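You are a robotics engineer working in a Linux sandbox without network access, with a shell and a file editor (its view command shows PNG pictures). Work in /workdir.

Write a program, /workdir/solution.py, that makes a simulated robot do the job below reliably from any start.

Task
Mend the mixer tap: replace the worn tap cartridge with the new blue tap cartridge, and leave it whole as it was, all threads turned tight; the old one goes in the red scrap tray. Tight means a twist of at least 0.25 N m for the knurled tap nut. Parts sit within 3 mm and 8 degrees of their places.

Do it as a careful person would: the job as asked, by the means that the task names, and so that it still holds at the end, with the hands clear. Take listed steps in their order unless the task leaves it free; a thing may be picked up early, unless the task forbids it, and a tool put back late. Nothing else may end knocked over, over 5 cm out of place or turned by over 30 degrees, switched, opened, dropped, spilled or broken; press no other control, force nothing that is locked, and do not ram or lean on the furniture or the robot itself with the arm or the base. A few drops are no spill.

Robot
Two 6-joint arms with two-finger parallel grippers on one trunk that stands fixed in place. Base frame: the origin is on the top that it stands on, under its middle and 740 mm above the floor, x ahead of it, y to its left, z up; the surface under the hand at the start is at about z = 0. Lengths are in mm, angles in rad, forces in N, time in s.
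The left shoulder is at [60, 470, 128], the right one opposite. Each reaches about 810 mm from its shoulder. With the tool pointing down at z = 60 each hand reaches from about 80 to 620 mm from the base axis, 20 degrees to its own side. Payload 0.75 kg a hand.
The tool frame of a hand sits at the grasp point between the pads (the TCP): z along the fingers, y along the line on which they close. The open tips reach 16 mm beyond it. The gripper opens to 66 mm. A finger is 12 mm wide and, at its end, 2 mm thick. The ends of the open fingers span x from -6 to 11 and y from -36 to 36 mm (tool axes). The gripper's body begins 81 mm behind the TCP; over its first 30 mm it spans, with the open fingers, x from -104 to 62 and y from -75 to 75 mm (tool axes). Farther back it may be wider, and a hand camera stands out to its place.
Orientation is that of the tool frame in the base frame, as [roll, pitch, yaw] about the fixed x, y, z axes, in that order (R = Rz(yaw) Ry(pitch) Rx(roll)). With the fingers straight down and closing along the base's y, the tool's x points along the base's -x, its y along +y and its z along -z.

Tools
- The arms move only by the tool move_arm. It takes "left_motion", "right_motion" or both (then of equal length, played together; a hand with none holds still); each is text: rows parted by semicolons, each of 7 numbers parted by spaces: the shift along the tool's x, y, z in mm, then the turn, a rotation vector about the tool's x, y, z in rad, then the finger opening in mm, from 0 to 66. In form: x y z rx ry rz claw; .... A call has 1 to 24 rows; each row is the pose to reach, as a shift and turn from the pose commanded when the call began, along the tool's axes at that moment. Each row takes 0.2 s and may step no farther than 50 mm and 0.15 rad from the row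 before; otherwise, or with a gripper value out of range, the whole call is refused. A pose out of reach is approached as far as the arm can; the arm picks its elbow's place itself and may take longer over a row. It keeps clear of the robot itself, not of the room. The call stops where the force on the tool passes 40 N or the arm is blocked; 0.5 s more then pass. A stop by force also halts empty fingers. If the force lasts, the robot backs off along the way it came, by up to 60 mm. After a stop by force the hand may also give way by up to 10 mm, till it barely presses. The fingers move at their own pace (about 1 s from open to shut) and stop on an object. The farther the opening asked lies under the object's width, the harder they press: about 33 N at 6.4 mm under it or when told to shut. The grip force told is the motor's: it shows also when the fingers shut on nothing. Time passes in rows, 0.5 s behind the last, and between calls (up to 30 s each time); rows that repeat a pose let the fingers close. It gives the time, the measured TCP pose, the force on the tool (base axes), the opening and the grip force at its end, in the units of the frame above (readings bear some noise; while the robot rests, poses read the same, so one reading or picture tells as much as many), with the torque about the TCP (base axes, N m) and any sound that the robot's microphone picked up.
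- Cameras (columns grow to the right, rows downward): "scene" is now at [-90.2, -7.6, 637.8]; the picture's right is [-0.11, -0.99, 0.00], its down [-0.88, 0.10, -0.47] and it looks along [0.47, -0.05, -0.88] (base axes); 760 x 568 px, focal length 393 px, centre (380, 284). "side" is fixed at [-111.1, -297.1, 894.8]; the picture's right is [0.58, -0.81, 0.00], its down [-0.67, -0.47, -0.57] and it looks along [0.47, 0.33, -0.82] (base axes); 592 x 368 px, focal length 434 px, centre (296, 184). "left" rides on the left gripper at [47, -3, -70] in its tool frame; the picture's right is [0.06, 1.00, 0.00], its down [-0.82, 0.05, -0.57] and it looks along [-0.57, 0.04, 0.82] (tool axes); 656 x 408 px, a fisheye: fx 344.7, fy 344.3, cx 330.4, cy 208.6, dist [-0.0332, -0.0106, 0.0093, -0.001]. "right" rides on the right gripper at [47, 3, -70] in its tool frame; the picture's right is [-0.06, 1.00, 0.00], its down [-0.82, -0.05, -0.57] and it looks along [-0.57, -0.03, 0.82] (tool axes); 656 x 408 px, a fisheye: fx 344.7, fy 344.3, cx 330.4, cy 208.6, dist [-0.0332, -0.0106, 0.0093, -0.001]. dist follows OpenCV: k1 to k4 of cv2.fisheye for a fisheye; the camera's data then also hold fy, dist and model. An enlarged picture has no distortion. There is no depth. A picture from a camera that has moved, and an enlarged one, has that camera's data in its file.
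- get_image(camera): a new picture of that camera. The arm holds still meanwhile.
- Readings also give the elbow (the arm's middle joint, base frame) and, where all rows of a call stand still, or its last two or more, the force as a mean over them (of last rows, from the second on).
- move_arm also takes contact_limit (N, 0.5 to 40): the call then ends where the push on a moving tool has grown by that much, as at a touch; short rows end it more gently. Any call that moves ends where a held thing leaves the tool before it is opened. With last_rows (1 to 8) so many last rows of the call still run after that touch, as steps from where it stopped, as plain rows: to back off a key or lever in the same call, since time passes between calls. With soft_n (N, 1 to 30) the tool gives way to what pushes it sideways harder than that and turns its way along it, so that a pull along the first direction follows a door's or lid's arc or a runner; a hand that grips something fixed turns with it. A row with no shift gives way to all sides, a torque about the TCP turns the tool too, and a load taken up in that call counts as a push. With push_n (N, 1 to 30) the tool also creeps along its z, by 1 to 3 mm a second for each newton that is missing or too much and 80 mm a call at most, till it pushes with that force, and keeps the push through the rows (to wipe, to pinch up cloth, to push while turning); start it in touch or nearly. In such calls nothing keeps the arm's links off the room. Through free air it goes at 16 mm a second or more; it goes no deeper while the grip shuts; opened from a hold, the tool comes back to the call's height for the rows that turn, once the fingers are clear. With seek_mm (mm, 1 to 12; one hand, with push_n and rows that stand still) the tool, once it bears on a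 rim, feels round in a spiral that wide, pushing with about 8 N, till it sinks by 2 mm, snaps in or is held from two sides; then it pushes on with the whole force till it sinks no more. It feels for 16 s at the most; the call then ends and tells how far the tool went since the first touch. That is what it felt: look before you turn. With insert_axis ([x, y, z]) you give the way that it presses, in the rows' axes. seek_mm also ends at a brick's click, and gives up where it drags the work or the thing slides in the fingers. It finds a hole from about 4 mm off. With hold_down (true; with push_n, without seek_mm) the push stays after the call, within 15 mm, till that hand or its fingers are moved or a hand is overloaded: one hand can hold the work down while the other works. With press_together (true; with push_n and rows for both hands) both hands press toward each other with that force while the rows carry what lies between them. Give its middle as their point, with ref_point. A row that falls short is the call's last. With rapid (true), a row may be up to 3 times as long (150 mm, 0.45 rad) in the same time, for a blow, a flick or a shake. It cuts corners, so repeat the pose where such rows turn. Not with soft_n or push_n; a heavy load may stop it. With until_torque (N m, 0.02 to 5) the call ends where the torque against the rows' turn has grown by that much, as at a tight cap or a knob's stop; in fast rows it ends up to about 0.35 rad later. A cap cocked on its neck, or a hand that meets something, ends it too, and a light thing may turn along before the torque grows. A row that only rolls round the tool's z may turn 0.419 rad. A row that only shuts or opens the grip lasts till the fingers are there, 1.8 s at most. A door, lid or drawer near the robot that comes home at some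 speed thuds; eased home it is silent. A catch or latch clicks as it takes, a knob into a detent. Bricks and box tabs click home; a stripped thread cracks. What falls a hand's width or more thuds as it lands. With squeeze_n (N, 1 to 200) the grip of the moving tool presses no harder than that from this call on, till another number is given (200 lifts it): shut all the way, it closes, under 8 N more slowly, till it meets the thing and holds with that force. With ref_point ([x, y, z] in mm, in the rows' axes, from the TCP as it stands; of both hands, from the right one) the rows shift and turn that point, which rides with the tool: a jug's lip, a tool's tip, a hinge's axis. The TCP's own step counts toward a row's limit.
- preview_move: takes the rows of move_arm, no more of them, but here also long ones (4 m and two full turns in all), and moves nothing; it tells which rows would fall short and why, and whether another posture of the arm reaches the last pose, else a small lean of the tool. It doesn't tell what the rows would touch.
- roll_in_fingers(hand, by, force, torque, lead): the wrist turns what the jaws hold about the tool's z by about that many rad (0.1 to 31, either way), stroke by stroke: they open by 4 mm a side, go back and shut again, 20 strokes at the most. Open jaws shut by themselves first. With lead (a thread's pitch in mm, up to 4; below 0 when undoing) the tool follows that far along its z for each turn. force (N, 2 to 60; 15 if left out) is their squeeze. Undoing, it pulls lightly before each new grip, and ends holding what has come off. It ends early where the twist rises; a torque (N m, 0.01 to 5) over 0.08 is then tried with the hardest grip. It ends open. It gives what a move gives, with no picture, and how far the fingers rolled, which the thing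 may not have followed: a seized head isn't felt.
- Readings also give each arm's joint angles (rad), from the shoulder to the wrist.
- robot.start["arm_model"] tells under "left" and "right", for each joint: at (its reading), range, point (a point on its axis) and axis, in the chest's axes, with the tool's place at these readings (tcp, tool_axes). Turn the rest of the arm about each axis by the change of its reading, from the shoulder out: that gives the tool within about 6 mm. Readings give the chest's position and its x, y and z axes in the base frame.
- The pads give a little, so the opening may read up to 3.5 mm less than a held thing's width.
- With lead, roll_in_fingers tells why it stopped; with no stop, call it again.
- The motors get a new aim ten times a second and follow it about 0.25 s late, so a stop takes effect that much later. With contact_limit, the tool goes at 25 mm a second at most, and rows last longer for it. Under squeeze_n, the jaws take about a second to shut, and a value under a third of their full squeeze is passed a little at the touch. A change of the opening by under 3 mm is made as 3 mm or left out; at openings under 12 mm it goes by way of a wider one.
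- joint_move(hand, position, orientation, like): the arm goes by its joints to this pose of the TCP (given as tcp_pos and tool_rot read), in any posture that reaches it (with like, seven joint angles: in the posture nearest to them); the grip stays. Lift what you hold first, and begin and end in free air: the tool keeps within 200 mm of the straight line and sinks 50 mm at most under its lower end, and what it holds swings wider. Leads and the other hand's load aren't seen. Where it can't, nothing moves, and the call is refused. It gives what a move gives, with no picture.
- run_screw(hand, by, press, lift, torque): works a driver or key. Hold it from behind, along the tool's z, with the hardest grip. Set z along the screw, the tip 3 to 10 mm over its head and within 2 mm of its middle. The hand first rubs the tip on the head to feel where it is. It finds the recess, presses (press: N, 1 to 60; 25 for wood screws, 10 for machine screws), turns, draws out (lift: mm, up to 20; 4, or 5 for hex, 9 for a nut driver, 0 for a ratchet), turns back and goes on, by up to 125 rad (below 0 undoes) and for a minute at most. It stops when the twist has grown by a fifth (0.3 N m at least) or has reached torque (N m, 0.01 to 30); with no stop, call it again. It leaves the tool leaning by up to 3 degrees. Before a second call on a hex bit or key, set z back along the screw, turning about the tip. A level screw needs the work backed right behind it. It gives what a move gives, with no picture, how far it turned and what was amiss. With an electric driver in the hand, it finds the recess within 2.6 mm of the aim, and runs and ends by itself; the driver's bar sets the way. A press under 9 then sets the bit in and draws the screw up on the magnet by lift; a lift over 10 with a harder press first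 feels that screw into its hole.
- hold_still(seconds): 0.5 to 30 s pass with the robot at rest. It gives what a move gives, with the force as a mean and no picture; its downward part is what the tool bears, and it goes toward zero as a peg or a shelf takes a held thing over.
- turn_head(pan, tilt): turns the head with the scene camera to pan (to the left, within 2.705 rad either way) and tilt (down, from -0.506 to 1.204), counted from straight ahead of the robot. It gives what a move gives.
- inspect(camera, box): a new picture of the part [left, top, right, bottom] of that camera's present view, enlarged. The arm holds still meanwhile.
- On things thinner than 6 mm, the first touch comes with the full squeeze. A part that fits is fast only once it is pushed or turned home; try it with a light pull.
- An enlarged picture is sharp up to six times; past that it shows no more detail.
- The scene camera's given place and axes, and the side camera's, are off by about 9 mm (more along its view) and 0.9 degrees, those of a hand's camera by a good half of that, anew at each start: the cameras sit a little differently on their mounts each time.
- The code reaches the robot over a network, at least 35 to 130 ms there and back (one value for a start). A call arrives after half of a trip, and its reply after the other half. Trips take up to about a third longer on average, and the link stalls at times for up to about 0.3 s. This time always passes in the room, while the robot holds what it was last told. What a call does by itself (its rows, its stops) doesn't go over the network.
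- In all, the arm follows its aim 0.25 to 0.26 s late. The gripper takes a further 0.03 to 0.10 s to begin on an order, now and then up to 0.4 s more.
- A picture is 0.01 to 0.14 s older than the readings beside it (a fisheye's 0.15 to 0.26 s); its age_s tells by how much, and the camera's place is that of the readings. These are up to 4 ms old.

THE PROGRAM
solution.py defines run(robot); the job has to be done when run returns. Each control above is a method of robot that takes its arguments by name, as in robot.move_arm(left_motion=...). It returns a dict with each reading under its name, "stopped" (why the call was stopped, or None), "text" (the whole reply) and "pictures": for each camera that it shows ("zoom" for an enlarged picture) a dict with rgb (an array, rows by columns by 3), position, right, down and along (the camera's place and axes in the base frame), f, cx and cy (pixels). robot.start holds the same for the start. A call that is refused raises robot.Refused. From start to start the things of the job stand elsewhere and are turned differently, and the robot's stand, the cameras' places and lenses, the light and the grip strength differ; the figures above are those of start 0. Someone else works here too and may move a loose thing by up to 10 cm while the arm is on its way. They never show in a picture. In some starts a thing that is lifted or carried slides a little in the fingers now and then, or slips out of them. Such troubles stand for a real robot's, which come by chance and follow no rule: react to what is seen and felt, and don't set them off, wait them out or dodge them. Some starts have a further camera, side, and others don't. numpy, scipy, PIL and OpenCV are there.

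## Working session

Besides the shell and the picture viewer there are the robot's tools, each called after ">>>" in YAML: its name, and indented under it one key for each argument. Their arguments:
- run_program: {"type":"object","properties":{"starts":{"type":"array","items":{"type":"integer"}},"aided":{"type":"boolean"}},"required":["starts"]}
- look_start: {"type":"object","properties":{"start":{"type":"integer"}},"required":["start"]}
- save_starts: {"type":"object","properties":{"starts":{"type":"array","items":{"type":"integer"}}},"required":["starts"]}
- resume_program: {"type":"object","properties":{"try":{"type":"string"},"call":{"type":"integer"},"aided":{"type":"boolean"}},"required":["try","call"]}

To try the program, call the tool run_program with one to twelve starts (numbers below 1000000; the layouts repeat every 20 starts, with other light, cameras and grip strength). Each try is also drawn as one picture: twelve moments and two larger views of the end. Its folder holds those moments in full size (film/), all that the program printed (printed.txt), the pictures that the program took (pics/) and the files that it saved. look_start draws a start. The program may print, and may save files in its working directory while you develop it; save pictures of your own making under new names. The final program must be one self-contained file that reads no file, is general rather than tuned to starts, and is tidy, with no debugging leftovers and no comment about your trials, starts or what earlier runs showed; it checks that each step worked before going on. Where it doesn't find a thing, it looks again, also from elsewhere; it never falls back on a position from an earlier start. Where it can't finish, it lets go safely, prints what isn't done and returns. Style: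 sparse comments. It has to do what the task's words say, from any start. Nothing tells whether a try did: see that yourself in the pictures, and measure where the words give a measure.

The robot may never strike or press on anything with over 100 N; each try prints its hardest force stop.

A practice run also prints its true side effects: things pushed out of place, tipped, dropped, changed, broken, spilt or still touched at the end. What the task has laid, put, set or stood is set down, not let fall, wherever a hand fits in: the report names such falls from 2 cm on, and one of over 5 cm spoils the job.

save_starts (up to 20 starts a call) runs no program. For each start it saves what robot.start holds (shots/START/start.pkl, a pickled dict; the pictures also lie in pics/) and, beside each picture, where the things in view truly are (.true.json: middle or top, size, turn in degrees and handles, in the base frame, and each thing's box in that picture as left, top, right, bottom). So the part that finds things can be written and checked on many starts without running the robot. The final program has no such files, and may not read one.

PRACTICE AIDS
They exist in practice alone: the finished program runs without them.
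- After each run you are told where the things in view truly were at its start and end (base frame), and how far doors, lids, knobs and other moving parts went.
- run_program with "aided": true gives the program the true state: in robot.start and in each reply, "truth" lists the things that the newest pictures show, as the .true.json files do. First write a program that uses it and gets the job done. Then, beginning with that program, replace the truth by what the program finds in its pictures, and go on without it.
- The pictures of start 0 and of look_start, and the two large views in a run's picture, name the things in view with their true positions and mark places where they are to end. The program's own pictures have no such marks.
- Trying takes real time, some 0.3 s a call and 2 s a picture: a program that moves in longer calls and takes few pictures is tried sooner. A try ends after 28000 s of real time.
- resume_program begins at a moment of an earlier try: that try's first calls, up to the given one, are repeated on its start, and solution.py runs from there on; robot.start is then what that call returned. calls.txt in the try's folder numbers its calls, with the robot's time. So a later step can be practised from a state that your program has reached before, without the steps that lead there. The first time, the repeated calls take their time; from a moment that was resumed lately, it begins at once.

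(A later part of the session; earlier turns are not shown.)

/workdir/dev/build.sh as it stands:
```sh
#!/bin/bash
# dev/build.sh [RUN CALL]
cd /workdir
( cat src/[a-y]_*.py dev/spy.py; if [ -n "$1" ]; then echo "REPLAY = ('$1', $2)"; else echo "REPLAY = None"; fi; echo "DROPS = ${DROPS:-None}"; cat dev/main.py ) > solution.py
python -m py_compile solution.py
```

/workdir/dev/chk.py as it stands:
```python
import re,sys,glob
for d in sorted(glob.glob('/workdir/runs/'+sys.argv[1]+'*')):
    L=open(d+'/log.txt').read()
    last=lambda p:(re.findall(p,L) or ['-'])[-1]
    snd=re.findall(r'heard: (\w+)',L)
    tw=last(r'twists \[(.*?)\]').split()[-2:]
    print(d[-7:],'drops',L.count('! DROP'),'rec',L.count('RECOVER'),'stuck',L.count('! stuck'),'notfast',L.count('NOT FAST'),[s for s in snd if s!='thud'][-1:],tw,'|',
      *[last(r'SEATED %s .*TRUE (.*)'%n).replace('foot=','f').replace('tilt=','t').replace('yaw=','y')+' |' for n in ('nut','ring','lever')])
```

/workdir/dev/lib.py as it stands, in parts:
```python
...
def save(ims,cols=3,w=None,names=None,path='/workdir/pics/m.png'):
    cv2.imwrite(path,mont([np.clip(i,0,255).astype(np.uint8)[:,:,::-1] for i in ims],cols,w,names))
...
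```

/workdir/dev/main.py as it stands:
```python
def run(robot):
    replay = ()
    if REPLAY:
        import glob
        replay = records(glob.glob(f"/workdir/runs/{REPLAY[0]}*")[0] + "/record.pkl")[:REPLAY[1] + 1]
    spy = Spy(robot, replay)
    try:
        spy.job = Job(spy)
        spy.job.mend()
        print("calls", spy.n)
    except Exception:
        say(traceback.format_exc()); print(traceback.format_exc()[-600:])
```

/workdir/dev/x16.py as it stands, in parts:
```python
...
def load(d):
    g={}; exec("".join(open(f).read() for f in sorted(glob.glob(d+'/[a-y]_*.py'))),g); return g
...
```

View /tmp/hidden.png

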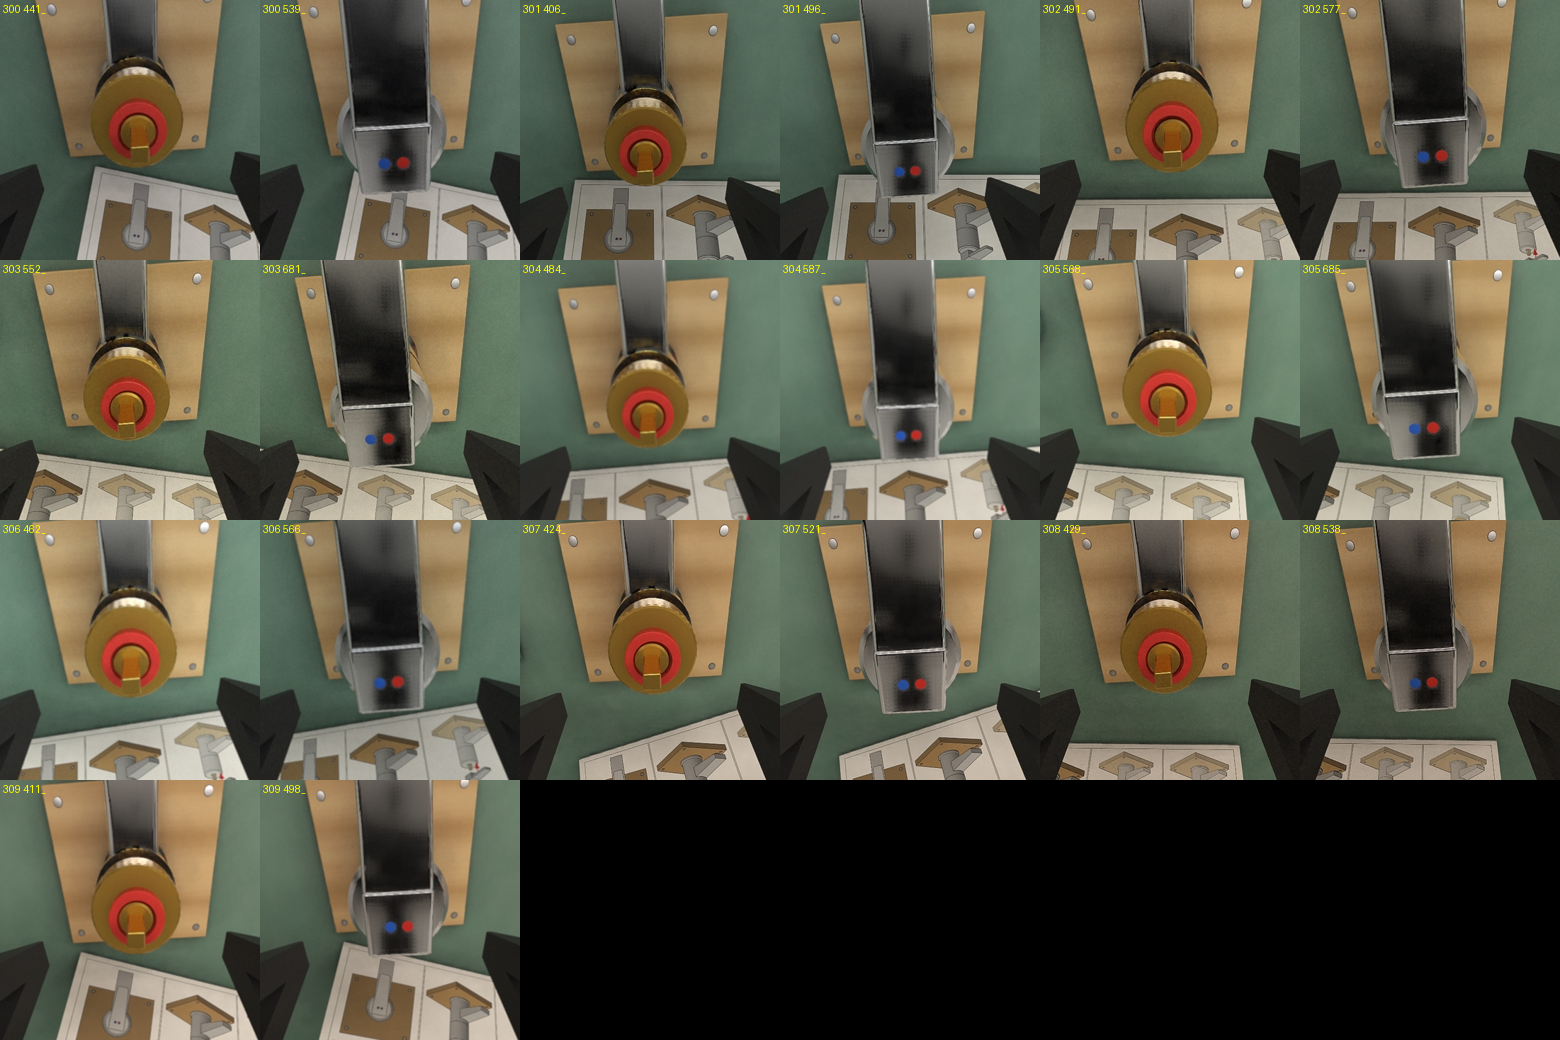

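```bash
cd /workdir; rm -rf runs/037_* runs/039_* runs/04[0-2]_*; dev/build.sh
```

```text
(no output)
```

>>> run_program:
  starts: [310,311,312,313,314,315,316,317,318,319,323,325]

```text
start 310: the program ran to its end; ended at 621 s after 471 calls; force stops 0; side effects: none; picture: runs/052_start310/film.png
truly, at the start (base frame, mm): blue tap cartridge middle [117.0, -248.0, 40.0], turned 154.0 degrees; chrome dome middle [200.0, -100.0, 131.0], turned -90.0 degrees; mixer lever middle [166.0, -100.0, 178.0], turned -90.0 degrees; red scrap tray top [170.0, 230.0, 4.0], turned -90.0 degrees; mixer tap leaflet middle [422.0, -60.0, 133.0], turned -100.0 degrees; red scrap tray middle [170.0, 230.0, 13.0], turned -90.0 degrees
truly, at the end (base frame, mm): blue tap cartridge middle [198.0, -100.0, 140.0], turned -90.0 degrees; chrome dome middle [200.0, -100.0, 131.0], turned -90.0 degrees; mixer lever middle [166.0, -100.0, 178.0], turned -90.0 degrees; worn tap cartridge middle [156.0, 238.0, 44.0], turned -89.0 degrees; red scrap tray top [170.0, 230.0, 4.0], turned -90.0 degrees; red scrap tray middle [170.0, 230.0, 13.0], turned -90.0 degrees; mixer tap leaflet middle [422.0, -60.0, 133.0], turned -100.0 degrees
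The tap is mended and the worn cartridge is in the tray.
calls 471

start 311: the program ran to its end; ended at 616 s after 511 calls; force stops 0; side effects: none; picture: runs/052_start311/film.png
truly, at the start (base frame, mm): blue tap cartridge middle [324.0, -282.0, 40.0], turned 14.0 degrees; chrome dome middle [250.0, -50.0, 131.0], turned -90.0 degrees; mixer lever middle [215.0, -50.0, 178.0], turned -90.0 degrees; red scrap tray top [220.0, 280.0, 4.0], turned -90.0 degrees; mixer tap leaflet middle [529.0, 25.0, 133.0], turned -83.0 degrees; red scrap tray middle [220.0, 280.0, 13.0], turned -90.0 degrees
truly, at the end (base frame, mm): blue tap cartridge middle [248.0, -50.0, 140.0], turned -90.0 degrees; chrome dome middle [250.0, -51.0, 131.0], turned -90.0 degrees; mixer lever middle [215.0, -50.0, 178.0], turned -90.0 degrees; worn tap cartridge middle [206.0, 299.0, 44.0], turned -90.0 degrees; red scrap tray top [220.0, 280.0, 4.0], turned -90.0 degrees; red scrap tray middle [220.0, 280.0, 13.0], turned -90.0 degrees
The tap is mended and the worn cartridge is in the tray.
calls 511

start 312: the program ran to its end; ended at 585 s after 496 calls; force stops 0; side effects: none; picture: runs/052_start312/film.png
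truly, at the start (base frame, mm): blue tap cartridge middle [252.0, -271.0, 40.0], turned 23.0 degrees; chrome dome middle [250.0, -50.0, 131.0], turned -90.0 degrees; mixer lever middle [216.0, -50.0, 178.0], turned -90.0 degrees; red scrap tray top [220.0, 280.0, 4.0], turned -90.0 degrees; mixer tap leaflet middle [521.0, 1.0, 133.0], turned -101.0 degrees; red scrap tray middle [220.0, 280.0, 13.0], turned -90.0 degrees
truly, at the end (base frame, mm): blue tap cartridge middle [248.0, -50.0, 140.0], turned -90.0 degrees; chrome dome middle [250.0, -50.0, 131.0], turned -90.0 degrees; mixer lever middle [216.0, -50.0, 178.0], turned -89.0 degrees; worn tap cartridge middle [210.0, 295.0, 44.0], turned -90.0 degrees; red scrap tray top [220.0, 280.0, 4.0], turned -90.0 degrees; red scrap tray middle [220.0, 280.0, 13.0], turned -90.0 degrees
The tap is mended and the worn cartridge is in the tray.
calls 496

start 313: the program ran to its end; ended at 586 s after 467 calls; force stops 0; side effects: none; picture: runs/052_start313/film.png
truly, at the start (base frame, mm): blue tap cartridge middle [237.0, -239.0, 40.0], turned 34.0 degrees; chrome dome middle [200.0, -100.0, 131.0], turned -90.0 degrees; mixer lever middle [165.0, -100.0, 178.0], turned -90.0 degrees; red scrap tray top [170.0, 230.0, 4.0], turned -90.0 degrees; mixer tap leaflet middle [440.0, 20.0, 133.0], turned -96.0 degrees; red scrap tray middle [170.0, 230.0, 13.0], turned -90.0 degrees
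truly, at the end (base frame, mm): blue tap cartridge middle [198.0, -100.0, 140.0], turned -89.0 degrees; chrome dome middle [200.0, -101.0, 131.0], turned -89.0 degrees; mixer lever middle [166.0, -100.0, 178.0], turned -89.0 degrees; worn tap cartridge middle [156.0, 239.0, 44.0], turned -91.0 degrees; red scrap tray top [170.0, 230.0, 4.0], turned -90.0 degrees; red scrap tray middle [170.0, 230.0, 13.0], turned -90.0 degrees
The tap is mended and the worn cartridge is in the tray.
calls 467

start 314: the program ran to its end; ended at 651 s after 558 calls; force stops 0; side effects: none; picture: runs/052_start314/film.png
truly, at the start (base frame, mm): blue tap cartridge middle [196.0, -172.0, 40.0], turned 154.0 degrees; chrome dome middle [350.0, -150.0, 131.0], turned -90.0 degrees; mixer lever middle [315.0, -150.0, 178.0], turned -90.0 degrees; red scrap tray top [320.0, 180.0, 4.0], turned -90.0 degrees; mixer tap leaflet middle [571.0, -246.0, 133.0], turned -88.0 degrees; red scrap tray middle [320.0, 180.0, 13.0], turned -90.0 degrees
truly, at the end (base frame, mm): blue tap cartridge middle [348.0, -150.0, 140.0], turned -89.0 degrees; chrome dome middle [350.0, -149.0, 131.0], turned -89.0 degrees; mixer lever middle [315.0, -150.0, 178.0], turned -90.0 degrees; worn tap cartridge middle [308.0, 189.0, 44.0], turned -90.0 degrees; red scrap tray top [320.0, 180.0, 4.0], turned -90.0 degrees; red scrap tray middle [320.0, 180.0, 13.0], turned -90.0 degrees; mixer tap leaflet middle [571.0, -246.0, 133.0], turned -88.0 degrees
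The tap is mended and the worn cartridge is in the tray.
calls 558

start 315: the program ran to its end; ended at 608 s after 480 calls; force stops 0; side effects: none; picture: runs/052_start315/film.png
truly, at the start (base frame, mm): blue tap cartridge middle [188.0, -230.0, 40.0], turned 60.0 degrees; chrome dome middle [200.0, -100.0, 131.0], turned -90.0 degrees; mixer lever middle [166.0, -100.0, 178.0], turned -90.0 degrees; red scrap tray top [170.0, 230.0, 4.0], turned -90.0 degrees; mixer tap leaflet middle [466.0, -139.0, 133.0], turned -98.0 degrees; red scrap tray middle [170.0, 230.0, 13.0], turned -90.0 degrees
truly, at the end (base frame, mm): blue tap cartridge middle [198.0, -100.0, 140.0], turned -90.0 degrees; chrome dome middle [200.0, -100.0, 131.0], turned -90.0 degrees; mixer lever middle [166.0, -100.0, 178.0], turned -90.0 degrees; worn tap cartridge middle [154.0, 244.0, 44.0], turned -89.0 degrees; red scrap tray top [170.0, 230.0, 4.0], turned -90.0 degrees; red scrap tray middle [170.0, 230.0, 13.0], turned -90.0 degrees; mixer tap leaflet middle [466.0, -139.0, 133.0], turned -98.0 degrees
The tap is mended and the worn cartridge is in the tray.
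calls 480

start 316: the program ran to its end; ended at 606 s after 486 calls; force stops 0; side effects: none; picture: runs/052_start316/film.png
truly, at the start (base frame, mm): blue tap cartridge middle [110.0, -289.0, 40.0], turned -81.0 degrees; chrome dome middle [250.0, -50.0, 131.0], turned -90.0 degrees; mixer lever middle [215.0, -50.0, 178.0], turned -90.0 degrees; red scrap tray top [220.0, 280.0, 4.0], turned -90.0 degrees; mixer tap leaflet middle [470.0, -55.0, 133.0], turned -108.0 degrees; red scrap tray middle [220.0, 280.0, 13.0], turned -90.0 degrees
truly, at the end (base frame, mm): blue tap cartridge middle [248.0, -50.0, 140.0], turned -90.0 degrees; chrome dome middle [249.0, -50.0, 131.0], turned -90.0 degrees; mixer lever middle [215.0, -50.0, 178.0], turned -90.0 degrees; worn tap cartridge middle [208.0, 292.0, 44.0], turned -89.0 degrees; red scrap tray top [220.0, 280.0, 4.0], turned -90.0 degrees; red scrap tray middle [220.0, 280.0, 13.0], turned -90.0 degrees
The tap is mended and the worn cartridge is in the tray.
calls 486

start 317: the program ran to its end; ended at 569 s after 457 calls; force stops 0; side effects: none; picture: runs/052_start317/film.png
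truly, at the start (base frame, mm): blue tap cartridge middle [221.0, -261.0, 40.0], turned -63.0 degrees; chrome dome middle [250.0, -50.0, 131.0], turned -90.0 degrees; mixer lever middle [216.0, -50.0, 178.0], turned -90.0 degrees; red scrap tray top [220.0, 280.0, 4.0], turned -90.0 degrees; mixer tap leaflet middle [483.0, -84.0, 133.0], turned -70.0 degrees; red scrap tray middle [220.0, 280.0, 13.0], turned -90.0 degrees
truly, at the end (base frame, mm): blue tap cartridge middle [248.0, -50.0, 140.0], turned -90.0 degrees; chrome dome middle [250.0, -50.0, 131.0], turned -91.0 degrees; mixer lever middle [216.0, -50.0, 178.0], turned -90.0 degrees; worn tap cartridge middle [209.0, 280.0, 44.0], turned -89.0 degrees; red scrap tray top [220.0, 280.0, 4.0], turned -90.0 degrees; red scrap tray middle [220.0, 280.0, 13.0], turned -90.0 degrees; mixer tap leaflet middle [483.0, -84.0, 133.0], turned -70.0 degrees
The tap is mended and the worn cartridge is in the tray.
calls 457

start 318: the program ran to its end; ended at 600 s after 516 calls; force stops 0; side effects: none; picture: runs/052_start318/film.png
truly, at the start (base frame, mm): blue tap cartridge middle [243.0, -249.0, 40.0], turned 22.0 degrees; chrome dome middle [250.0, -50.0, 131.0], turned -90.0 degrees; mixer lever middle [215.0, -50.0, 178.0], turned -90.0 degrees; red scrap tray top [220.0, 280.0, 4.0], turned -90.0 degrees; mixer tap leaflet middle [548.0, -74.0, 133.0], turned -87.0 degrees; red scrap tray middle [220.0, 280.0, 13.0], turned -90.0 degrees
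truly, at the end (base frame, mm): blue tap cartridge middle [248.0, -50.0, 140.0], turned -89.0 degrees; chrome dome middle [250.0, -49.0, 131.0], turned -89.0 degrees; mixer lever middle [215.0, -50.0, 178.0], turned -90.0 degrees; worn tap cartridge middle [206.0, 297.0, 44.0], turned -90.0 degrees; red scrap tray top [220.0, 280.0, 4.0], turned -90.0 degrees; red scrap tray middle [220.0, 280.0, 13.0], turned -90.0 degrees
The tap is mended and the worn cartridge is in the tray.
calls 516

start 319: the program ran to its end; ended at 558 s after 470 calls; force stops 0; side effects: none; picture: runs/052_start319/film.png
truly, at the start (base frame, mm): blue tap cartridge middle [186.0, -234.0, 40.0], turned 33.0 degrees; chrome dome middle [250.0, -50.0, 131.0], turned -90.0 degrees; mixer lever middle [216.0, -50.0, 178.0], turned -90.0 degrees; red scrap tray top [220.0, 280.0, 4.0], turned -90.0 degrees; mixer tap leaflet middle [503.0, -92.0, 133.0], turned -84.0 degrees; red scrap tray middle [220.0, 280.0, 13.0], turned -90.0 degrees
truly, at the end (base frame, mm): blue tap cartridge middle [248.0, -50.0, 140.0], turned -89.0 degrees; chrome dome middle [250.0, -49.0, 131.0], turned -90.0 degrees; mixer lever middle [216.0, -50.0, 178.0], turned -91.0 degrees; worn tap cartridge middle [211.0, 289.0, 44.0], turned -90.0 degrees; red scrap tray top [220.0, 280.0, 4.0], turned -90.0 degrees; red scrap tray middle [220.0, 280.0, 13.0], turned -90.0 degrees; mixer tap leaflet middle [503.0, -92.0, 133.0], turned -84.0 degrees
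The tap is mended and the worn cartridge is in the tray.
calls 470

start 323: the program ran to its end; ended at 569 s after 461 calls; force stops 0; side effects: none; picture: runs/052_start323/film.png
truly, at the start (base frame, mm): blue tap cartridge middle [104.0, -254.0, 40.0], turned -64.0 degrees; chrome dome middle [250.0, -50.0, 131.0], turned -90.0 degrees; mixer lever middle [216.0, -50.0, 178.0], turned -90.0 degrees; red scrap tray top [220.0, 280.0, 4.0], turned -90.0 degrees; mixer tap leaflet middle [471.0, -128.0, 133.0], turned -103.0 degrees; red scrap tray middle [220.0, 280.0, 13.0], turned -90.0 degrees
truly, at the end (base frame, mm): blue tap cartridge middle [248.0, -50.0, 140.0], turned -89.0 degrees; chrome dome middle [250.0, -51.0, 131.0], turned -90.0 degrees; mixer lever middle [216.0, -50.0, 178.0], turned -90.0 degrees; worn tap cartridge middle [204.0, 295.0, 44.0], turned -91.0 degrees; red scrap tray top [220.0, 280.0, 4.0], turned -90.0 degrees; red scrap tray middle [220.0, 280.0, 13.0], turned -90.0 degrees; mixer tap leaflet middle [471.0, -128.0, 133.0], turned -103.0 degrees
The tap is mended and the worn cartridge is in the tray.
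calls 461

start 325: the program ran to its end; ended at 815 s after 659 calls; force stops 1, the hardest at 42 N; side effects: none; picture: runs/052_start325/film.png
truly, at the start (base frame, mm): blue tap cartridge middle [127.0, -115.0, 40.0], turned 137.0 degrees; chrome dome middle [250.0, -150.0, 131.0], turned -90.0 degrees; mixer lever middle [216.0, -150.0, 178.0], turned -90.0 degrees; red scrap tray top [220.0, 180.0, 4.0], turned -90.0 degrees; mixer tap leaflet middle [474.0, -280.0, 133.0], turned -100.0 degrees; red scrap tray middle [220.0, 180.0, 13.0], turned -90.0 degrees
truly, at the end (base frame, mm): blue tap cartridge middle [248.0, -150.0, 140.0], turned -88.0 degrees; chrome dome middle [249.0, -150.0, 131.0], turned -180.0 degrees; mixer lever middle [216.0, -150.0, 178.0], turned -90.0 degrees; worn tap cartridge middle [211.0, 197.0, 44.0], turned -91.0 degrees; red scrap tray top [220.0, 180.0, 4.0], turned -90.0 degrees; mixer tap leaflet middle [474.0, -280.0, 133.0], turned -100.0 degrees; red scrap tray middle [220.0, 180.0, 13.0], turned -90.0 degrees
The tap is mended and the worn cartridge is in the tray.
calls 659
```

```bash
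cd /workdir; python dev/chk.py 052 | cut -c1-80; grep -E "^(!|TAKE|SCRAP|PUT|   grasp|   on table (blue|dome)|lug|   spot|   down|search)|stopped in.*(40|passed)" runs/052_start325/log.txt | cut -c1-250 | head -70
```

```text
tart310 drops 0 rec 0 stuck 0 notfast 0 ['snap'] ['0.34', '0.46'] | - | - | - |
tart311 drops 0 rec 0 stuck 3 notfast 0 ['snap'] ['0.43', '0.45'] | - | - | - |
tart312 drops 0 rec 0 stuck 2 notfast 0 ['snap'] ['0.38', '0.45'] | - | - | - |
tart313 drops 0 rec 0 stuck 1 notfast 0 ['snap'] ['0.44', '0.48'] | - | - | - |
tart314 drops 0 rec 0 stuck 1 notfast 0 ['snap'] ['0.44', '0.55'] | - | - | - |
tart315 drops 0 rec 0 stuck 1 notfast 0 ['snap'] ['0.39', '0.46'] | - | - | - |
tart316 drops 0 rec 0 stuck 0 notfast 0 ['snap'] ['0.43', '0.46'] | - | - | - |
tart317 drops 0 rec 0 stuck 0 notfast 0 ['snap'] ['0.3', '0.46'] | - | - | - |
tart318 drops 0 rec 0 stuck 2 notfast 0 ['snap'] ['0.42', '0.6'] | - | - | - |
tart319 drops 0 rec 0 stuck 1 notfast 0 ['snap'] ['0.44', '0.51'] | - | - | - |
tart323 drops 0 rec 0 stuck 0 notfast 0 ['snap'] ['0.26', '0.47'] | - | - | - |
tart325 drops 0 rec 3 stuck 0 notfast 0 ['snap'] ['0.42', '0.45'] | - | - | - |
search blue cartridge [ 122.17 -114.43   20.  ] 0.02 0.79 0.19 [126.1 -117.4 0.0 | 0.0 0.0 135.8] 
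TAKE OFF lever
   spot [100.0 -228.0 0.0 | 0.0 0.0 0.4] 126.99943575035799
   down [99.8 -227.1 -1.0 | 0.1 -0.3 0.6] 
TAKE OFF dome
   spot [220.0 -300.0 0.0 | 0.0 0.0 0.4] 149.86398705650976
   down [220.0 -298.7 0.1 | -0.2 -0.2 0.6] 
TAKE OFF ring
   spot [136.0 -32.0 0.0 | 0.0 0.0 0.4] 163.84829861301532
   down [136.0 -32.4 -2.2 | -0.2 -0.1 0.4] 
TAKE OFF nut
   spot [68.0 -144.0 0.0 | 0.0 0.0 0.4] 182.73010473212452
   down [67.2 -144.9 -1.8 | 0.0 0.2 0.3] 
SCRAP worn cartridge
   spot [132.0 48.0 0.0 | 0.0 0.0 0.4] 363.2372935435603
   down [133.8 49.3 -2.7 | -0.2 -0.2 0.4] 
   grasp left [0.0 0.0 0.0 | 0.0 0.0 0.0] 0 0 30
   down [211.8 191.3 3.9 | -0.1 0.3 0.4] 
PUT ON blue cartridge
   grasp right [0.0 0.0 0.0 | 0.0 0.0 180.0] 0 0 30
   on table blue cartridge [125.9 -119.8 -0.4 | 0.6 -0.3 136.5] 0.85 
lug [0.03 0.96 0.03 0.03]
   grasp right [0.0 0.0 0.0 | 0.0 0.0 -90.0] 0 0 30
   on table blue cartridge [125.3 -122.0 -1.3 | 0.2 0.2 -133.5] 0.67 
lug [0.96 0.02 0.03 0.03]
   on table blue cartridge [127.4 -121.5 -2.3 | 0.2 -0.9 -131.7] 0.78 
   on table blue cartridge [126.4 -122.3 -3.5 | 0.6 -0.7 -131.9] 0.73 
   spot [148.0 -268.0 0.0 | 0.0 0.0 0.4] 258.27133885156707
! RECOVER blue cartridge the blue cartridge slipped out of the fingers [-128.0 48.0 178.7 | -0.7 -0.4 -52.8]
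search blue cartridge [130.56 -83.15  20.  ] 0.02 0.78 0.16 [134.7 -86.0 0.0 | 0.0 0.0 -134.6] 
   grasp right [0.0 0.0 0.0 | 0.0 0.0 0.0] 0 0 30
   on table blue cartridge [131.9 -90.9 -1.4 | 0.9 -0.4 -133.5] 0.7 
lug [0.96 0.02 0.03 0.04]
   on table blue cartridge [133.9 -91.5 -3.3 | 1.1 0.1 -133.9] 0.83 
   on table blue cartridge [135.3 -91.3 -2.3 | 1.0 0.2 -133.9] 0.86 
PUT ON nut
   grasp right [0.0 0.0 0.0 | 0.0 0.0 0.0] 0 0 65.0
! RECOVER nut the nut slipped out of the fingers [-171.9 -0.8 122.4 | -0.1 -2.4 179.7]
search nut [  54.68 -152.86   20.  ] 0.02 0.77 0.19 0.40 [54.2 -152.9 0.0 | 0.0 0.0 0.4] 
   grasp right [0.0 0.0 0.0 | 0.0 0.0 0.0] 0 0 65.0
PUT ON ring
   grasp right [0.0 0.0 0.0 | 0.0 0.0 0.0] 0 0 45.0
PUT ON dome
   grasp right [0.0 0.0 0.0 | 0.0 0.0 0.0] 0 0 66
   on table dome [219.1 -297.0 0.6 | 0.1 -0.1 0.6] 0.84 
   on table dome [218.9 -297.7 -0.1 | 0.1 -0.1 0.6] 0.77 
   on table dome [219.9 -298.3 0.1 | -0.1 0.0 0.6] 0.8 
! RECOVER dome the dome slipped out of the fingers [-25.1 -117.5 191.6 | 0.2 -0.2 179.9]
search dome [ 271.73 -214.06   20.  ] 0.02 0.00 0.05 -0.19 [235.4 -185.3 18.0 | 0.0 0.0 0.4] 
search dome [ 271.73 -214.06   20.  ] 0.15 -0.03 -0.00 -0.04 [237.6 -180.6 14.6 | 3.7 -12.6 -0.9] 
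search dome [  78.24 -252.56   20.  ] 0.02 0.02 0.16 0.02 [44.7 -229.0 0.0 | 0.0 0.0 0.6] 
search dome [  63.62 -195.02   20.  ] 0.02 0.04 0.13 0.06 [71.4 -256.5 0.0 | 0.0 0.0 85.7] 
search dome [  54.01 -323.06   20.  ] 0.02 0.06 0.51 0.05 [45.4 -299.0 0.0 | 0.0 0.0 -70.4] 
search dome [ 119.46 -120.82   20.  ] 0.02 0.00 0.04 0.00 [104.9 -122.1 0.0 | 0.0 0.0 -5.6] 
   grasp right [16.3 -0.0 -18.0 | 54.7 0.0 -180.0] 1 1 66
   on table dome [51.4 -307.7 -2.1 | 0.1 -0.2 -70.9] 0.73 
   on table dome [52.8 -308.6 -2.7 | -0.0 0.1 -70.9] 0.6 
   on table dome [53.2 -309.2 -2.0 | -0.1 0.3 -70.9] 0.62 
   spot [48.0 -144.0 0.0 | 0.0 0.0 45.4] 174.2214412429332
   down [49.7 -143.0 -3.1 | -0.4 -0.1 45.5] 
   grasp right [29.5 0.0 -20.8 | -43.1 0.0 0.0] 1 0 65.0
   on table dome [46.8 -138.6 -1.6 | 2.0 -1.2 46.0] 0.62 
   on table dome [45.6 -137.1 0.1 | 4.3 -3.7 46.2] 0.58 
  #527 t=659.8 r 2 [ 0.93 -3.7  12.89  0.03  0.04  0.02 65.  ]  p=[76.9, -95.1, 44.6] w=65.3 g=0.0 F=[0.0, 4.1, 2.6] T=[-0.48, -0.12, 0.46] stopped in row 2 (right hand): the force on the tool passed its limit at 42 N (the readings are from after the
search dome [  68.88 -114.73   20.  ] 0.02 0.07 0.79 -0.01 [83.8 -92.2 0.0 | 0.0 0.0 -133.1] 
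   grasp right [25.6 0.0 -20.3 | -39.9 0.0 0.0] 1 0 66
   on table dome [90.8 -103.8 -7.1 | -0.1 1.0 -133.0] 0.73 
   on table dome [93.1 -104.3 -6.0 | -1.0 1.9 -133.1] 0.74 
   on table dome [92.6 -103.4 -5.0 | -1.1 1.9 -133.1] 0.85 
   spot [132.0 -56.0 0.0 | 0.0 0.0 -134.6] 137.49741451845648
```

```bash
cd /workdir; grep -E "^(!|TAKE|SCRAP|PUT|   grasp|   on table (ring)|   spot|   down|search)" runs/043_start118/log.txt | cut -c1-170 | head -70; grep -h "SEATED ring" runs/0[34]*/log.txt | grep -o "yaw=-\?[0-9]*" | sort | uniq -c | sort -k1nr | head -20;  grep -h "SEATED dome" runs/038*/log.txt runs/043*/log.txt | grep -o "yaw=-\?[0-9]*" | sort | uniq -c | sort -k1nr | head
```

```text
search blue cartridge [ 230.8  -248.13   20.  ] 0.02 0.75 0.15 [236.7 -251.5 0.0 | 0.0 0.0 114.1] TRUE c=239 -253 40 foot=0 yaw=112 tilt=0
TAKE OFF lever
   spot [100.0 -140.0 0.0 | 0.0 0.0 -0.8] 102.03782839812072
   down [99.0 -139.4 -0.9 | 0.2 -0.2 -0.7] TRUE c=62 -138 7 foot=-13 yaw=0 tilt=11
TAKE OFF dome
   spot [164.0 -204.0 0.0 | 0.0 0.0 -0.8] 102.81410521726423
   down [164.1 -204.7 -0.4 | 0.1 0.0 -0.9] TRUE c=165 -203 31 foot=0 yaw=0 tilt=0
TAKE OFF ring
   spot [292.0 -196.0 0.0 | 0.0 0.0 -0.8] 127.74266368252304
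   down [293.6 -194.7 -1.4 | -0.2 -0.2 -0.6] TRUE c=295 -195 5 foot=0 yaw=0 tilt=0
TAKE OFF nut
   spot [316.0 -344.0 0.0 | 0.0 0.0 -0.8] 181.21511833514387
   down [315.5 -344.5 -0.7 | 0.1 0.0 -0.7] TRUE c=317 -345 14 foot=0 yaw=-87 tilt=0
SCRAP worn cartridge
   spot [128.0 60.0 0.0 | 0.0 0.0 -0.8] 339.10899799657193
   down [128.6 61.2 -0.6 | 0.0 -0.3 -0.8] TRUE c=125 61 40 foot=0 yaw=0 tilt=0
   grasp left [0.0 0.0 0.0 | 0.0 0.0 0.0] 0 0 30
   down [212.8 287.0 4.8 | 0.1 0.1 -0.9] TRUE c=207 288 44 foot=4 yaw=-1 tilt=1
PUT ON blue cartridge
   grasp right [0.0 0.0 0.0 | 0.0 0.0 0.0] 0 0 30
PUT ON nut
   grasp right [0.0 0.0 0.0 | 0.0 0.0 0.0] 0 0 65.0
PUT ON ring
   grasp right [0.0 0.0 0.0 | 0.0 0.0 0.0] 0 0 45.0
   on table ring [267.4 -207.9 -0.5 | -0.4 0.5 -0.6] 0.69 TRUE c=249 -218 5 foot=0 yaw=0 tilt=0
   on table ring [268.4 -218.0 5.2 | -0.4 0.5 -0.6] 0.0 TRUE c=216 -235 5 foot=0 yaw=0 tilt=0
search ring [ 226.27 -272.68   20.  ] 0.02 0.00 0.06 [220.4 -243.1 0.0 | 0.0 0.0 -42.0] TRUE c=216 -235 5 foot=0 yaw=0 tilt=0
search ring [ 136.63 -176.32   20.  ] 0.02 0.00 0.00 [161.5 -184.2 0.0 | 0.0 0.0 -0.8] TRUE c=216 -235 5 foot=0 yaw=0 tilt=0
search ring [  82.31 -164.64   20.  ] 0.02 0.00 0.00 [101.3 -147.3 0.0 | 0.0 0.0 -0.8] TRUE c=216 -235 5 foot=0 yaw=0 tilt=0
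search ring [  78.32 -110.8    20.  ] 0.02 0.00 0.00 [86.3 -135.8 0.0 | 0.0 0.0 -0.8] TRUE c=216 -235 5 foot=0 yaw=0 tilt=0
search ring [210.9  252.45  20.  ] 0.02 0.04 0.06 [214.4 271.0 4.0 | 0.0 0.0 99.3] TRUE c=216 -235 5 foot=0 yaw=0 tilt=0
search ring [ 226.14 -273.17   20.  ] 0.02 0.00 0.00 [232.3 -254.6 0.0 | 0.0 0.0 -0.8] TRUE c=216 -235 5 foot=0 yaw=0 tilt=0
search ring [ 156.66 -160.64   20.  ] 0.02 0.00 0.00 [162.5 -185.7 0.0 | 0.0 0.0 -0.8] TRUE c=216 -235 5 foot=0 yaw=0 tilt=0
search ring [ 156.66 -160.64   20.  ] 0.15 -0.05 -0.05 [163.2 -183.0 -1.4 | 1.5 -24.1 -0.0] TRUE c=216 -235 5 foot=0 yaw=0 tilt=0
search ring [ 102.44 -175.77   20.  ] 0.02 0.00 0.00 [117.8 -181.3 0.0 | 0.0 0.0 -0.8] TRUE c=216 -235 5 foot=0 yaw=0 tilt=0
search ring [  70.3  -110.96   20.  ] 0.02 0.00 0.00 [91.6 -132.8 0.0 | 0.0 0.0 -0.8] TRUE c=216 -235 5 foot=0 yaw=0 tilt=0
search ring [215.71 255.39  20.  ] 0.02 0.04 0.10 [212.8 273.0 4.0 | 0.0 0.0 90.9] TRUE c=216 -235 5 foot=0 yaw=0 tilt=0
search ring [ 228.9 -273.2   20. ] 0.02 0.00 0.00 [236.5 -253.8 0.0 | 0.0 0.0 -0.8] TRUE c=216 -235 5 foot=0 yaw=0 tilt=0
search ring [ 162.21 -162.63   20.  ] 0.02 0.00 0.00 [165.7 -183.2 0.0 | 0.0 0.0 -0.8] TRUE c=216 -235 5 foot=0 yaw=0 tilt=0
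search ring [ 125.94 -145.89   20.  ] 0.02 0.00 0.00 [128.2 -143.9 0.0 | 0.0 0.0 -0.8] TRUE c=216 -235 5 foot=0 yaw=0 tilt=0
search ring [ 106.34 -176.93   20.  ] 0.02 0.00 0.00 [103.4 -167.2 0.0 | 0.0 0.0 -0.8] TRUE c=216 -235 5 foot=0 yaw=0 tilt=0
search ring [  75.83 -111.58   20.  ] 0.02 0.00 0.00 [99.7 -134.8 0.0 | 0.0 0.0 -0.8] TRUE c=216 -235 5 foot=0 yaw=0 tilt=0
search ring [ 214.46 -232.56   20.  ] 0.04 0.65 0.30 [214.9 -235.3 0.0 | 0.0 0.0 -0.8] TRUE c=216 -235 5 foot=0 yaw=0 tilt=0
   grasp right [0.0 0.0 0.0 | 0.0 0.0 0.0] 0 0 45.0
   on table ring [214.0 -236.0 -0.8 | 0.1 0.1 -30.8] 0.65 TRUE c=216 -235 5 foot=0 yaw=0 tilt=0
   on table ring [215.3 -236.1 -0.8 | -0.0 0.3 -30.8] 0.78 TRUE c=216 -235 5 foot=0 yaw=0 tilt=0
   on table ring [214.9 -236.4 -0.5 | -0.2 0.2 -30.8] 0.66 TRUE c=216 -235 5 foot=0 yaw=0 tilt=0
PUT ON dome
   grasp right [0.0 0.0 0.0 | 0.0 0.0 0.0] 0 0 66
PUT ON lever
   grasp right [0.0 0.0 0.0 | -0.0 0.0 0.0] 0 0 46.0
     26 yaw=0
      5 yaw=1
      4 yaw=-1
      1 yaw=-3
      1 yaw=119
      1 yaw=2
      1 yaw=30
     17 yaw=0
      4 yaw=1
      3 yaw=-1
```

```bash
cd /workdir; n=$(grep -n "#527 " runs/052_start325/log.txt | cut -d: -f1); sed -n "$((n-26)),$((n+4))p" runs/052_start325/log.txt | cut -c1-210; cat > dev/recsheet.py <<'EOF'
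import sys,pickle,glob,numpy as np
from PIL import Image, ImageDraw
f=open(glob.glob('/workdir/runs/'+sys.argv[1]+'*')[0]+'/record.pkl','rb'); lo,hi=int(sys.argv[2]),int(sys.argv[3]); ims=[]
while True:
    try: e=pickle.load(f)
    except Exception: break
    if lo<=e.get('n',-1)<=hi:
        for k,p in (e['reply'].get('pictures') or {}).items():
            im=Image.fromarray(np.asarray(p['rgb'])); im.thumbnail((380,380)); ImageDraw.Draw(im).text((3,3),f"{e['n']} {k}",fill='yellow'); ims.append(im)
ims=ims[:12]; S=Image.new('RGB',(380*4,380*((len(ims)+3)//4)))
for i,im in enumerate(ims): S.paste(im,(380*(i%4),380*(i//4)))
S.save('/tmp/rec.png')
EOF
python dev/recsheet.py 052_start325 505 536
```

```text
   in hand dome [29.4 -0.2 48.9 | -54.8 0.4 -0.0] 0.63 at [-207.7 5.0 53.8 | 40.1 40.9 -147.0]  [0.63]
  #506 t=632.9 r 1 [-0.5   1.79  6.06 -0.01  0.02  0.01 45.  ]  p=[62.6, -128.6, 51.1] w=54.4 g=30.9 F=[0.6, 1.3, 2.0] T=[-0.16, -0.03, -0.08] 
  #507 t=633.7 r 1 [-0.82  0.98  6.29  0.   -0.    0.   45.  ]  p=[63.0, -128.7, 45.1] w=54.4 g=30.8 F=[0.1, 0.1, 2.2] T=[-0.16, -0.03, -0.04] 
  #508 t=634.4 r 1 [ 0.68  0.6   4.42 -0.   -0.    0.   45.  ]  p=[64.2, -127.8, 40.9] w=54.4 g=31.0 F=[-0.2, 0.9, 2.1] T=[-0.11, 0.0, -0.08] 
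  #509 t=635.2 r 1 [ 0.44  0.51  1.99 -0.    0.    0.   45.  ]  p=[65.4, -127.5, 38.8] w=54.4 g=31.2 F=[-1.0, 0.7, 2.7] T=[-0.14, -0.01, -0.04] 
  #510 t=636.8 r 5 [ 0.  0.  0.  0.  0.  0. 45.] {'push_n': 4, 'insert_axis': array([-0.23,  0.06,  0.97])} p=[66.9, -128.3, 30.2] w=54.4 g=30.9 F=[-1.2, 0.2, 1.7] T=[-0.15, -0.04, -0.06] 
  #511 t=638.4 r 5 [ 0.  0.  0.  0.  0.  0. 45.] {'push_n': 4, 'insert_axis': array([-0.23,  0.05,  0.97])} p=[67.3, -126.6, 29.2] w=54.4 g=31.4 F=[0.2, 0.2, 7.6] T=[-0.12, 0.06, -0.03] 
   down [49.7 -143.0 -3.1 | -0.4 -0.1 45.5] 
  #512 t=639.6 r 2 [ 0.  0.  0.  0.  0.  0. 66.]  p=[66.4, -127.2, 28.2] w=65.9 g=0.1 F=[-0.1, 0.1, 1.5] T=[-0.09, -0.02, 0.0] 
  #513 t=642.0 r 9 [ -3.57  -1.07 -66.31   0.     0.    -0.02  66.  ]  p=[52.5, -144.9, 82.1] w=65.9 g=0.1 F=[0.3, 1.1, -4.4] T=[0.15, 0.07, 0.03] 
  #514 pic {'right_motion': '29.5699 -4.3336 -108.0349 -0.0686 -0.0894 0.3379 66.0000; 32.3353 -5.7774 -102.1311 -0.1665 -0.1567 0.6915 66.0000; 35.3122 -7.2041 -96.2624 -0.2838 -0.2084 1.0375 66.0000; 38.4901 
  #515 pic {'right_motion': '22.1574 -3.7975 -51.3604 -0.0763 -0.0810 0.3657 66.0000; 32.5250 -6.1628 -50.7769 -0.1746 -0.1452 0.7318 66.0000; 43.2058 -8.4554 -50.2473 -0.2915 -0.1960 1.0861 66.0000; 54.1420 -1
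   grasp right [29.5 0.0 -20.8 | -43.1 0.0 0.0] 1 0 65.0
  #516 t=646.7 r 18 [ 63.65 -12.87 -32.12  -0.64  -0.25   1.82  65.  ]  p=[85.4, -100.0, 135.3] w=65.9 g=0.1 F=[-1.4, -5.2, -1.8] T=[0.19, -0.06, 0.01] 
  #517 t=649.9 r 13 [-23.77 -43.4   12.69  -0.38   0.29   1.14  65.  ]  p=[115.1, -66.4, 110.2] w=65.9 g=0.0 F=[0.7, 2.4, 2.5] T=[-0.16, 0.08, 0.04] 
  #518 t=650.7 r 1 [-5.22 -4.42  8.77  0.01  0.01  0.02 65.  ]  p=[115.1, -69.8, 99.9] w=65.9 g=0.0 F=[0.6, 0.7, 2.4] T=[-0.13, 0.11, 0.07] 
  #519 pic {'camera': 'right', 'box': [110, 0, 550, 240]}
   on table dome [46.8 -138.6 -1.6 | 2.0 -1.2 46.0] 0.62 
  #520 t=652.6 r 2 [-3.78  0.75 20.14 -0.03  0.01 -0.03 65.  ]  p=[108.1, -77.5, 76.7] w=65.9 g=0.0 F=[1.1, 5.7, 0.0] T=[-0.13, 0.04, 0.03] 
  #521 t=653.4 r 1 [ 4.5   2.4   3.41 -0.01 -0.01 -0.02 65.  ]  p=[101.6, -80.3, 73.2] w=65.9 g=0.0 F=[3.1, 8.6, -1.6] T=[-0.18, 0.0, 0.07] 
  #522 t=654.2 r 1 [ 1.91  0.39  2.08 -0.01 -0.01 -0.   65.  ]  p=[99.7, -82.3, 72.0] w=65.9 g=0.1 F=[3.2, 9.2, -2.2] T=[-0.16, 0.02, 0.09] 
  #523 pic {'camera': 'right', 'box': [110, 0, 550, 240]}
   on table dome [45.6 -137.1 0.1 | 4.3 -3.7 46.2] 0.58 
  #524 t=656.3 r 5 [ 0.11 -0.95 34.97 -0.04 -0.01 -0.03 65.  ]  p=[80.9, -96.5, 48.5] w=65.9 g=0.0 F=[2.7, 8.0, -2.2] T=[-0.17, 0.01, 0.1] 
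  #525 t=657.1 r 1 [-0.32 -1.2   8.63 -0.    0.01  0.   65.  ]  p=[80.2, -96.7, 48.6] w=65.4 g=0.2 F=[6.5, 15.2, 2.8] T=[-0.74, -0.09, 0.76] 
  #526 t=658.3 r 2 [-0.76 -1.85 12.21  0.01  0.02  0.02 65.  ]  p=[79.3, -95.2, 46.9] w=64.3 g=0.1 F=[9.0, 25.0, 10.4] T=[-1.43, -0.27, 1.49] 
  #527 t=659.8 r 2 [ 0.93 -3.7  12.89  0.03  0.04  0.02 65.  ]  p=[76.9, -95.1, 44.6] w=65.3 g=0.0 F=[0.0, 4.1, 2.6] T=[-0.48, -0.12, 0.46] stopped in row 2 (right hand): the force on the tool passed its limit 
  #528 t=660.7 r 2 [ 0.  0.  0.  0.  0.  0. 65.]  p=[76.7, -95.0, 44.6] w=65.6 g=0.1 F=[-0.2, 1.6, -0.7] T=[-0.13, -0.08, 0.1] 
  #529 t=662.7 r 7 [  1.43   1.52 -40.03  -0.     0.    -0.01  65.  ]  p=[98.4, -83.2, 75.9] w=65.9 g=0.0 F=[-2.2, -5.0, -1.2] T=[0.11, -0.02, -0.06] 
  #530 t=667.5 r 21 [ 242.74 -319.2  -150.79   -0.21   -0.75    0.77   65.  ]  p=[268.1, -407.2, 291.9] w=65.9 g=0.1 F=[-0.7, 0.4, -3.4] T=[0.05, -0.11, -0.01] 
  #531 t=668.6 r turn_head  {'pan': -0.25, 'tilt': 1.1} p=[268.1, -407.2, 292.2] w=65.9 g=0.1 F=[0.5, 1.4, -3.4] T=[0.07, -0.14, -0.02] 
```

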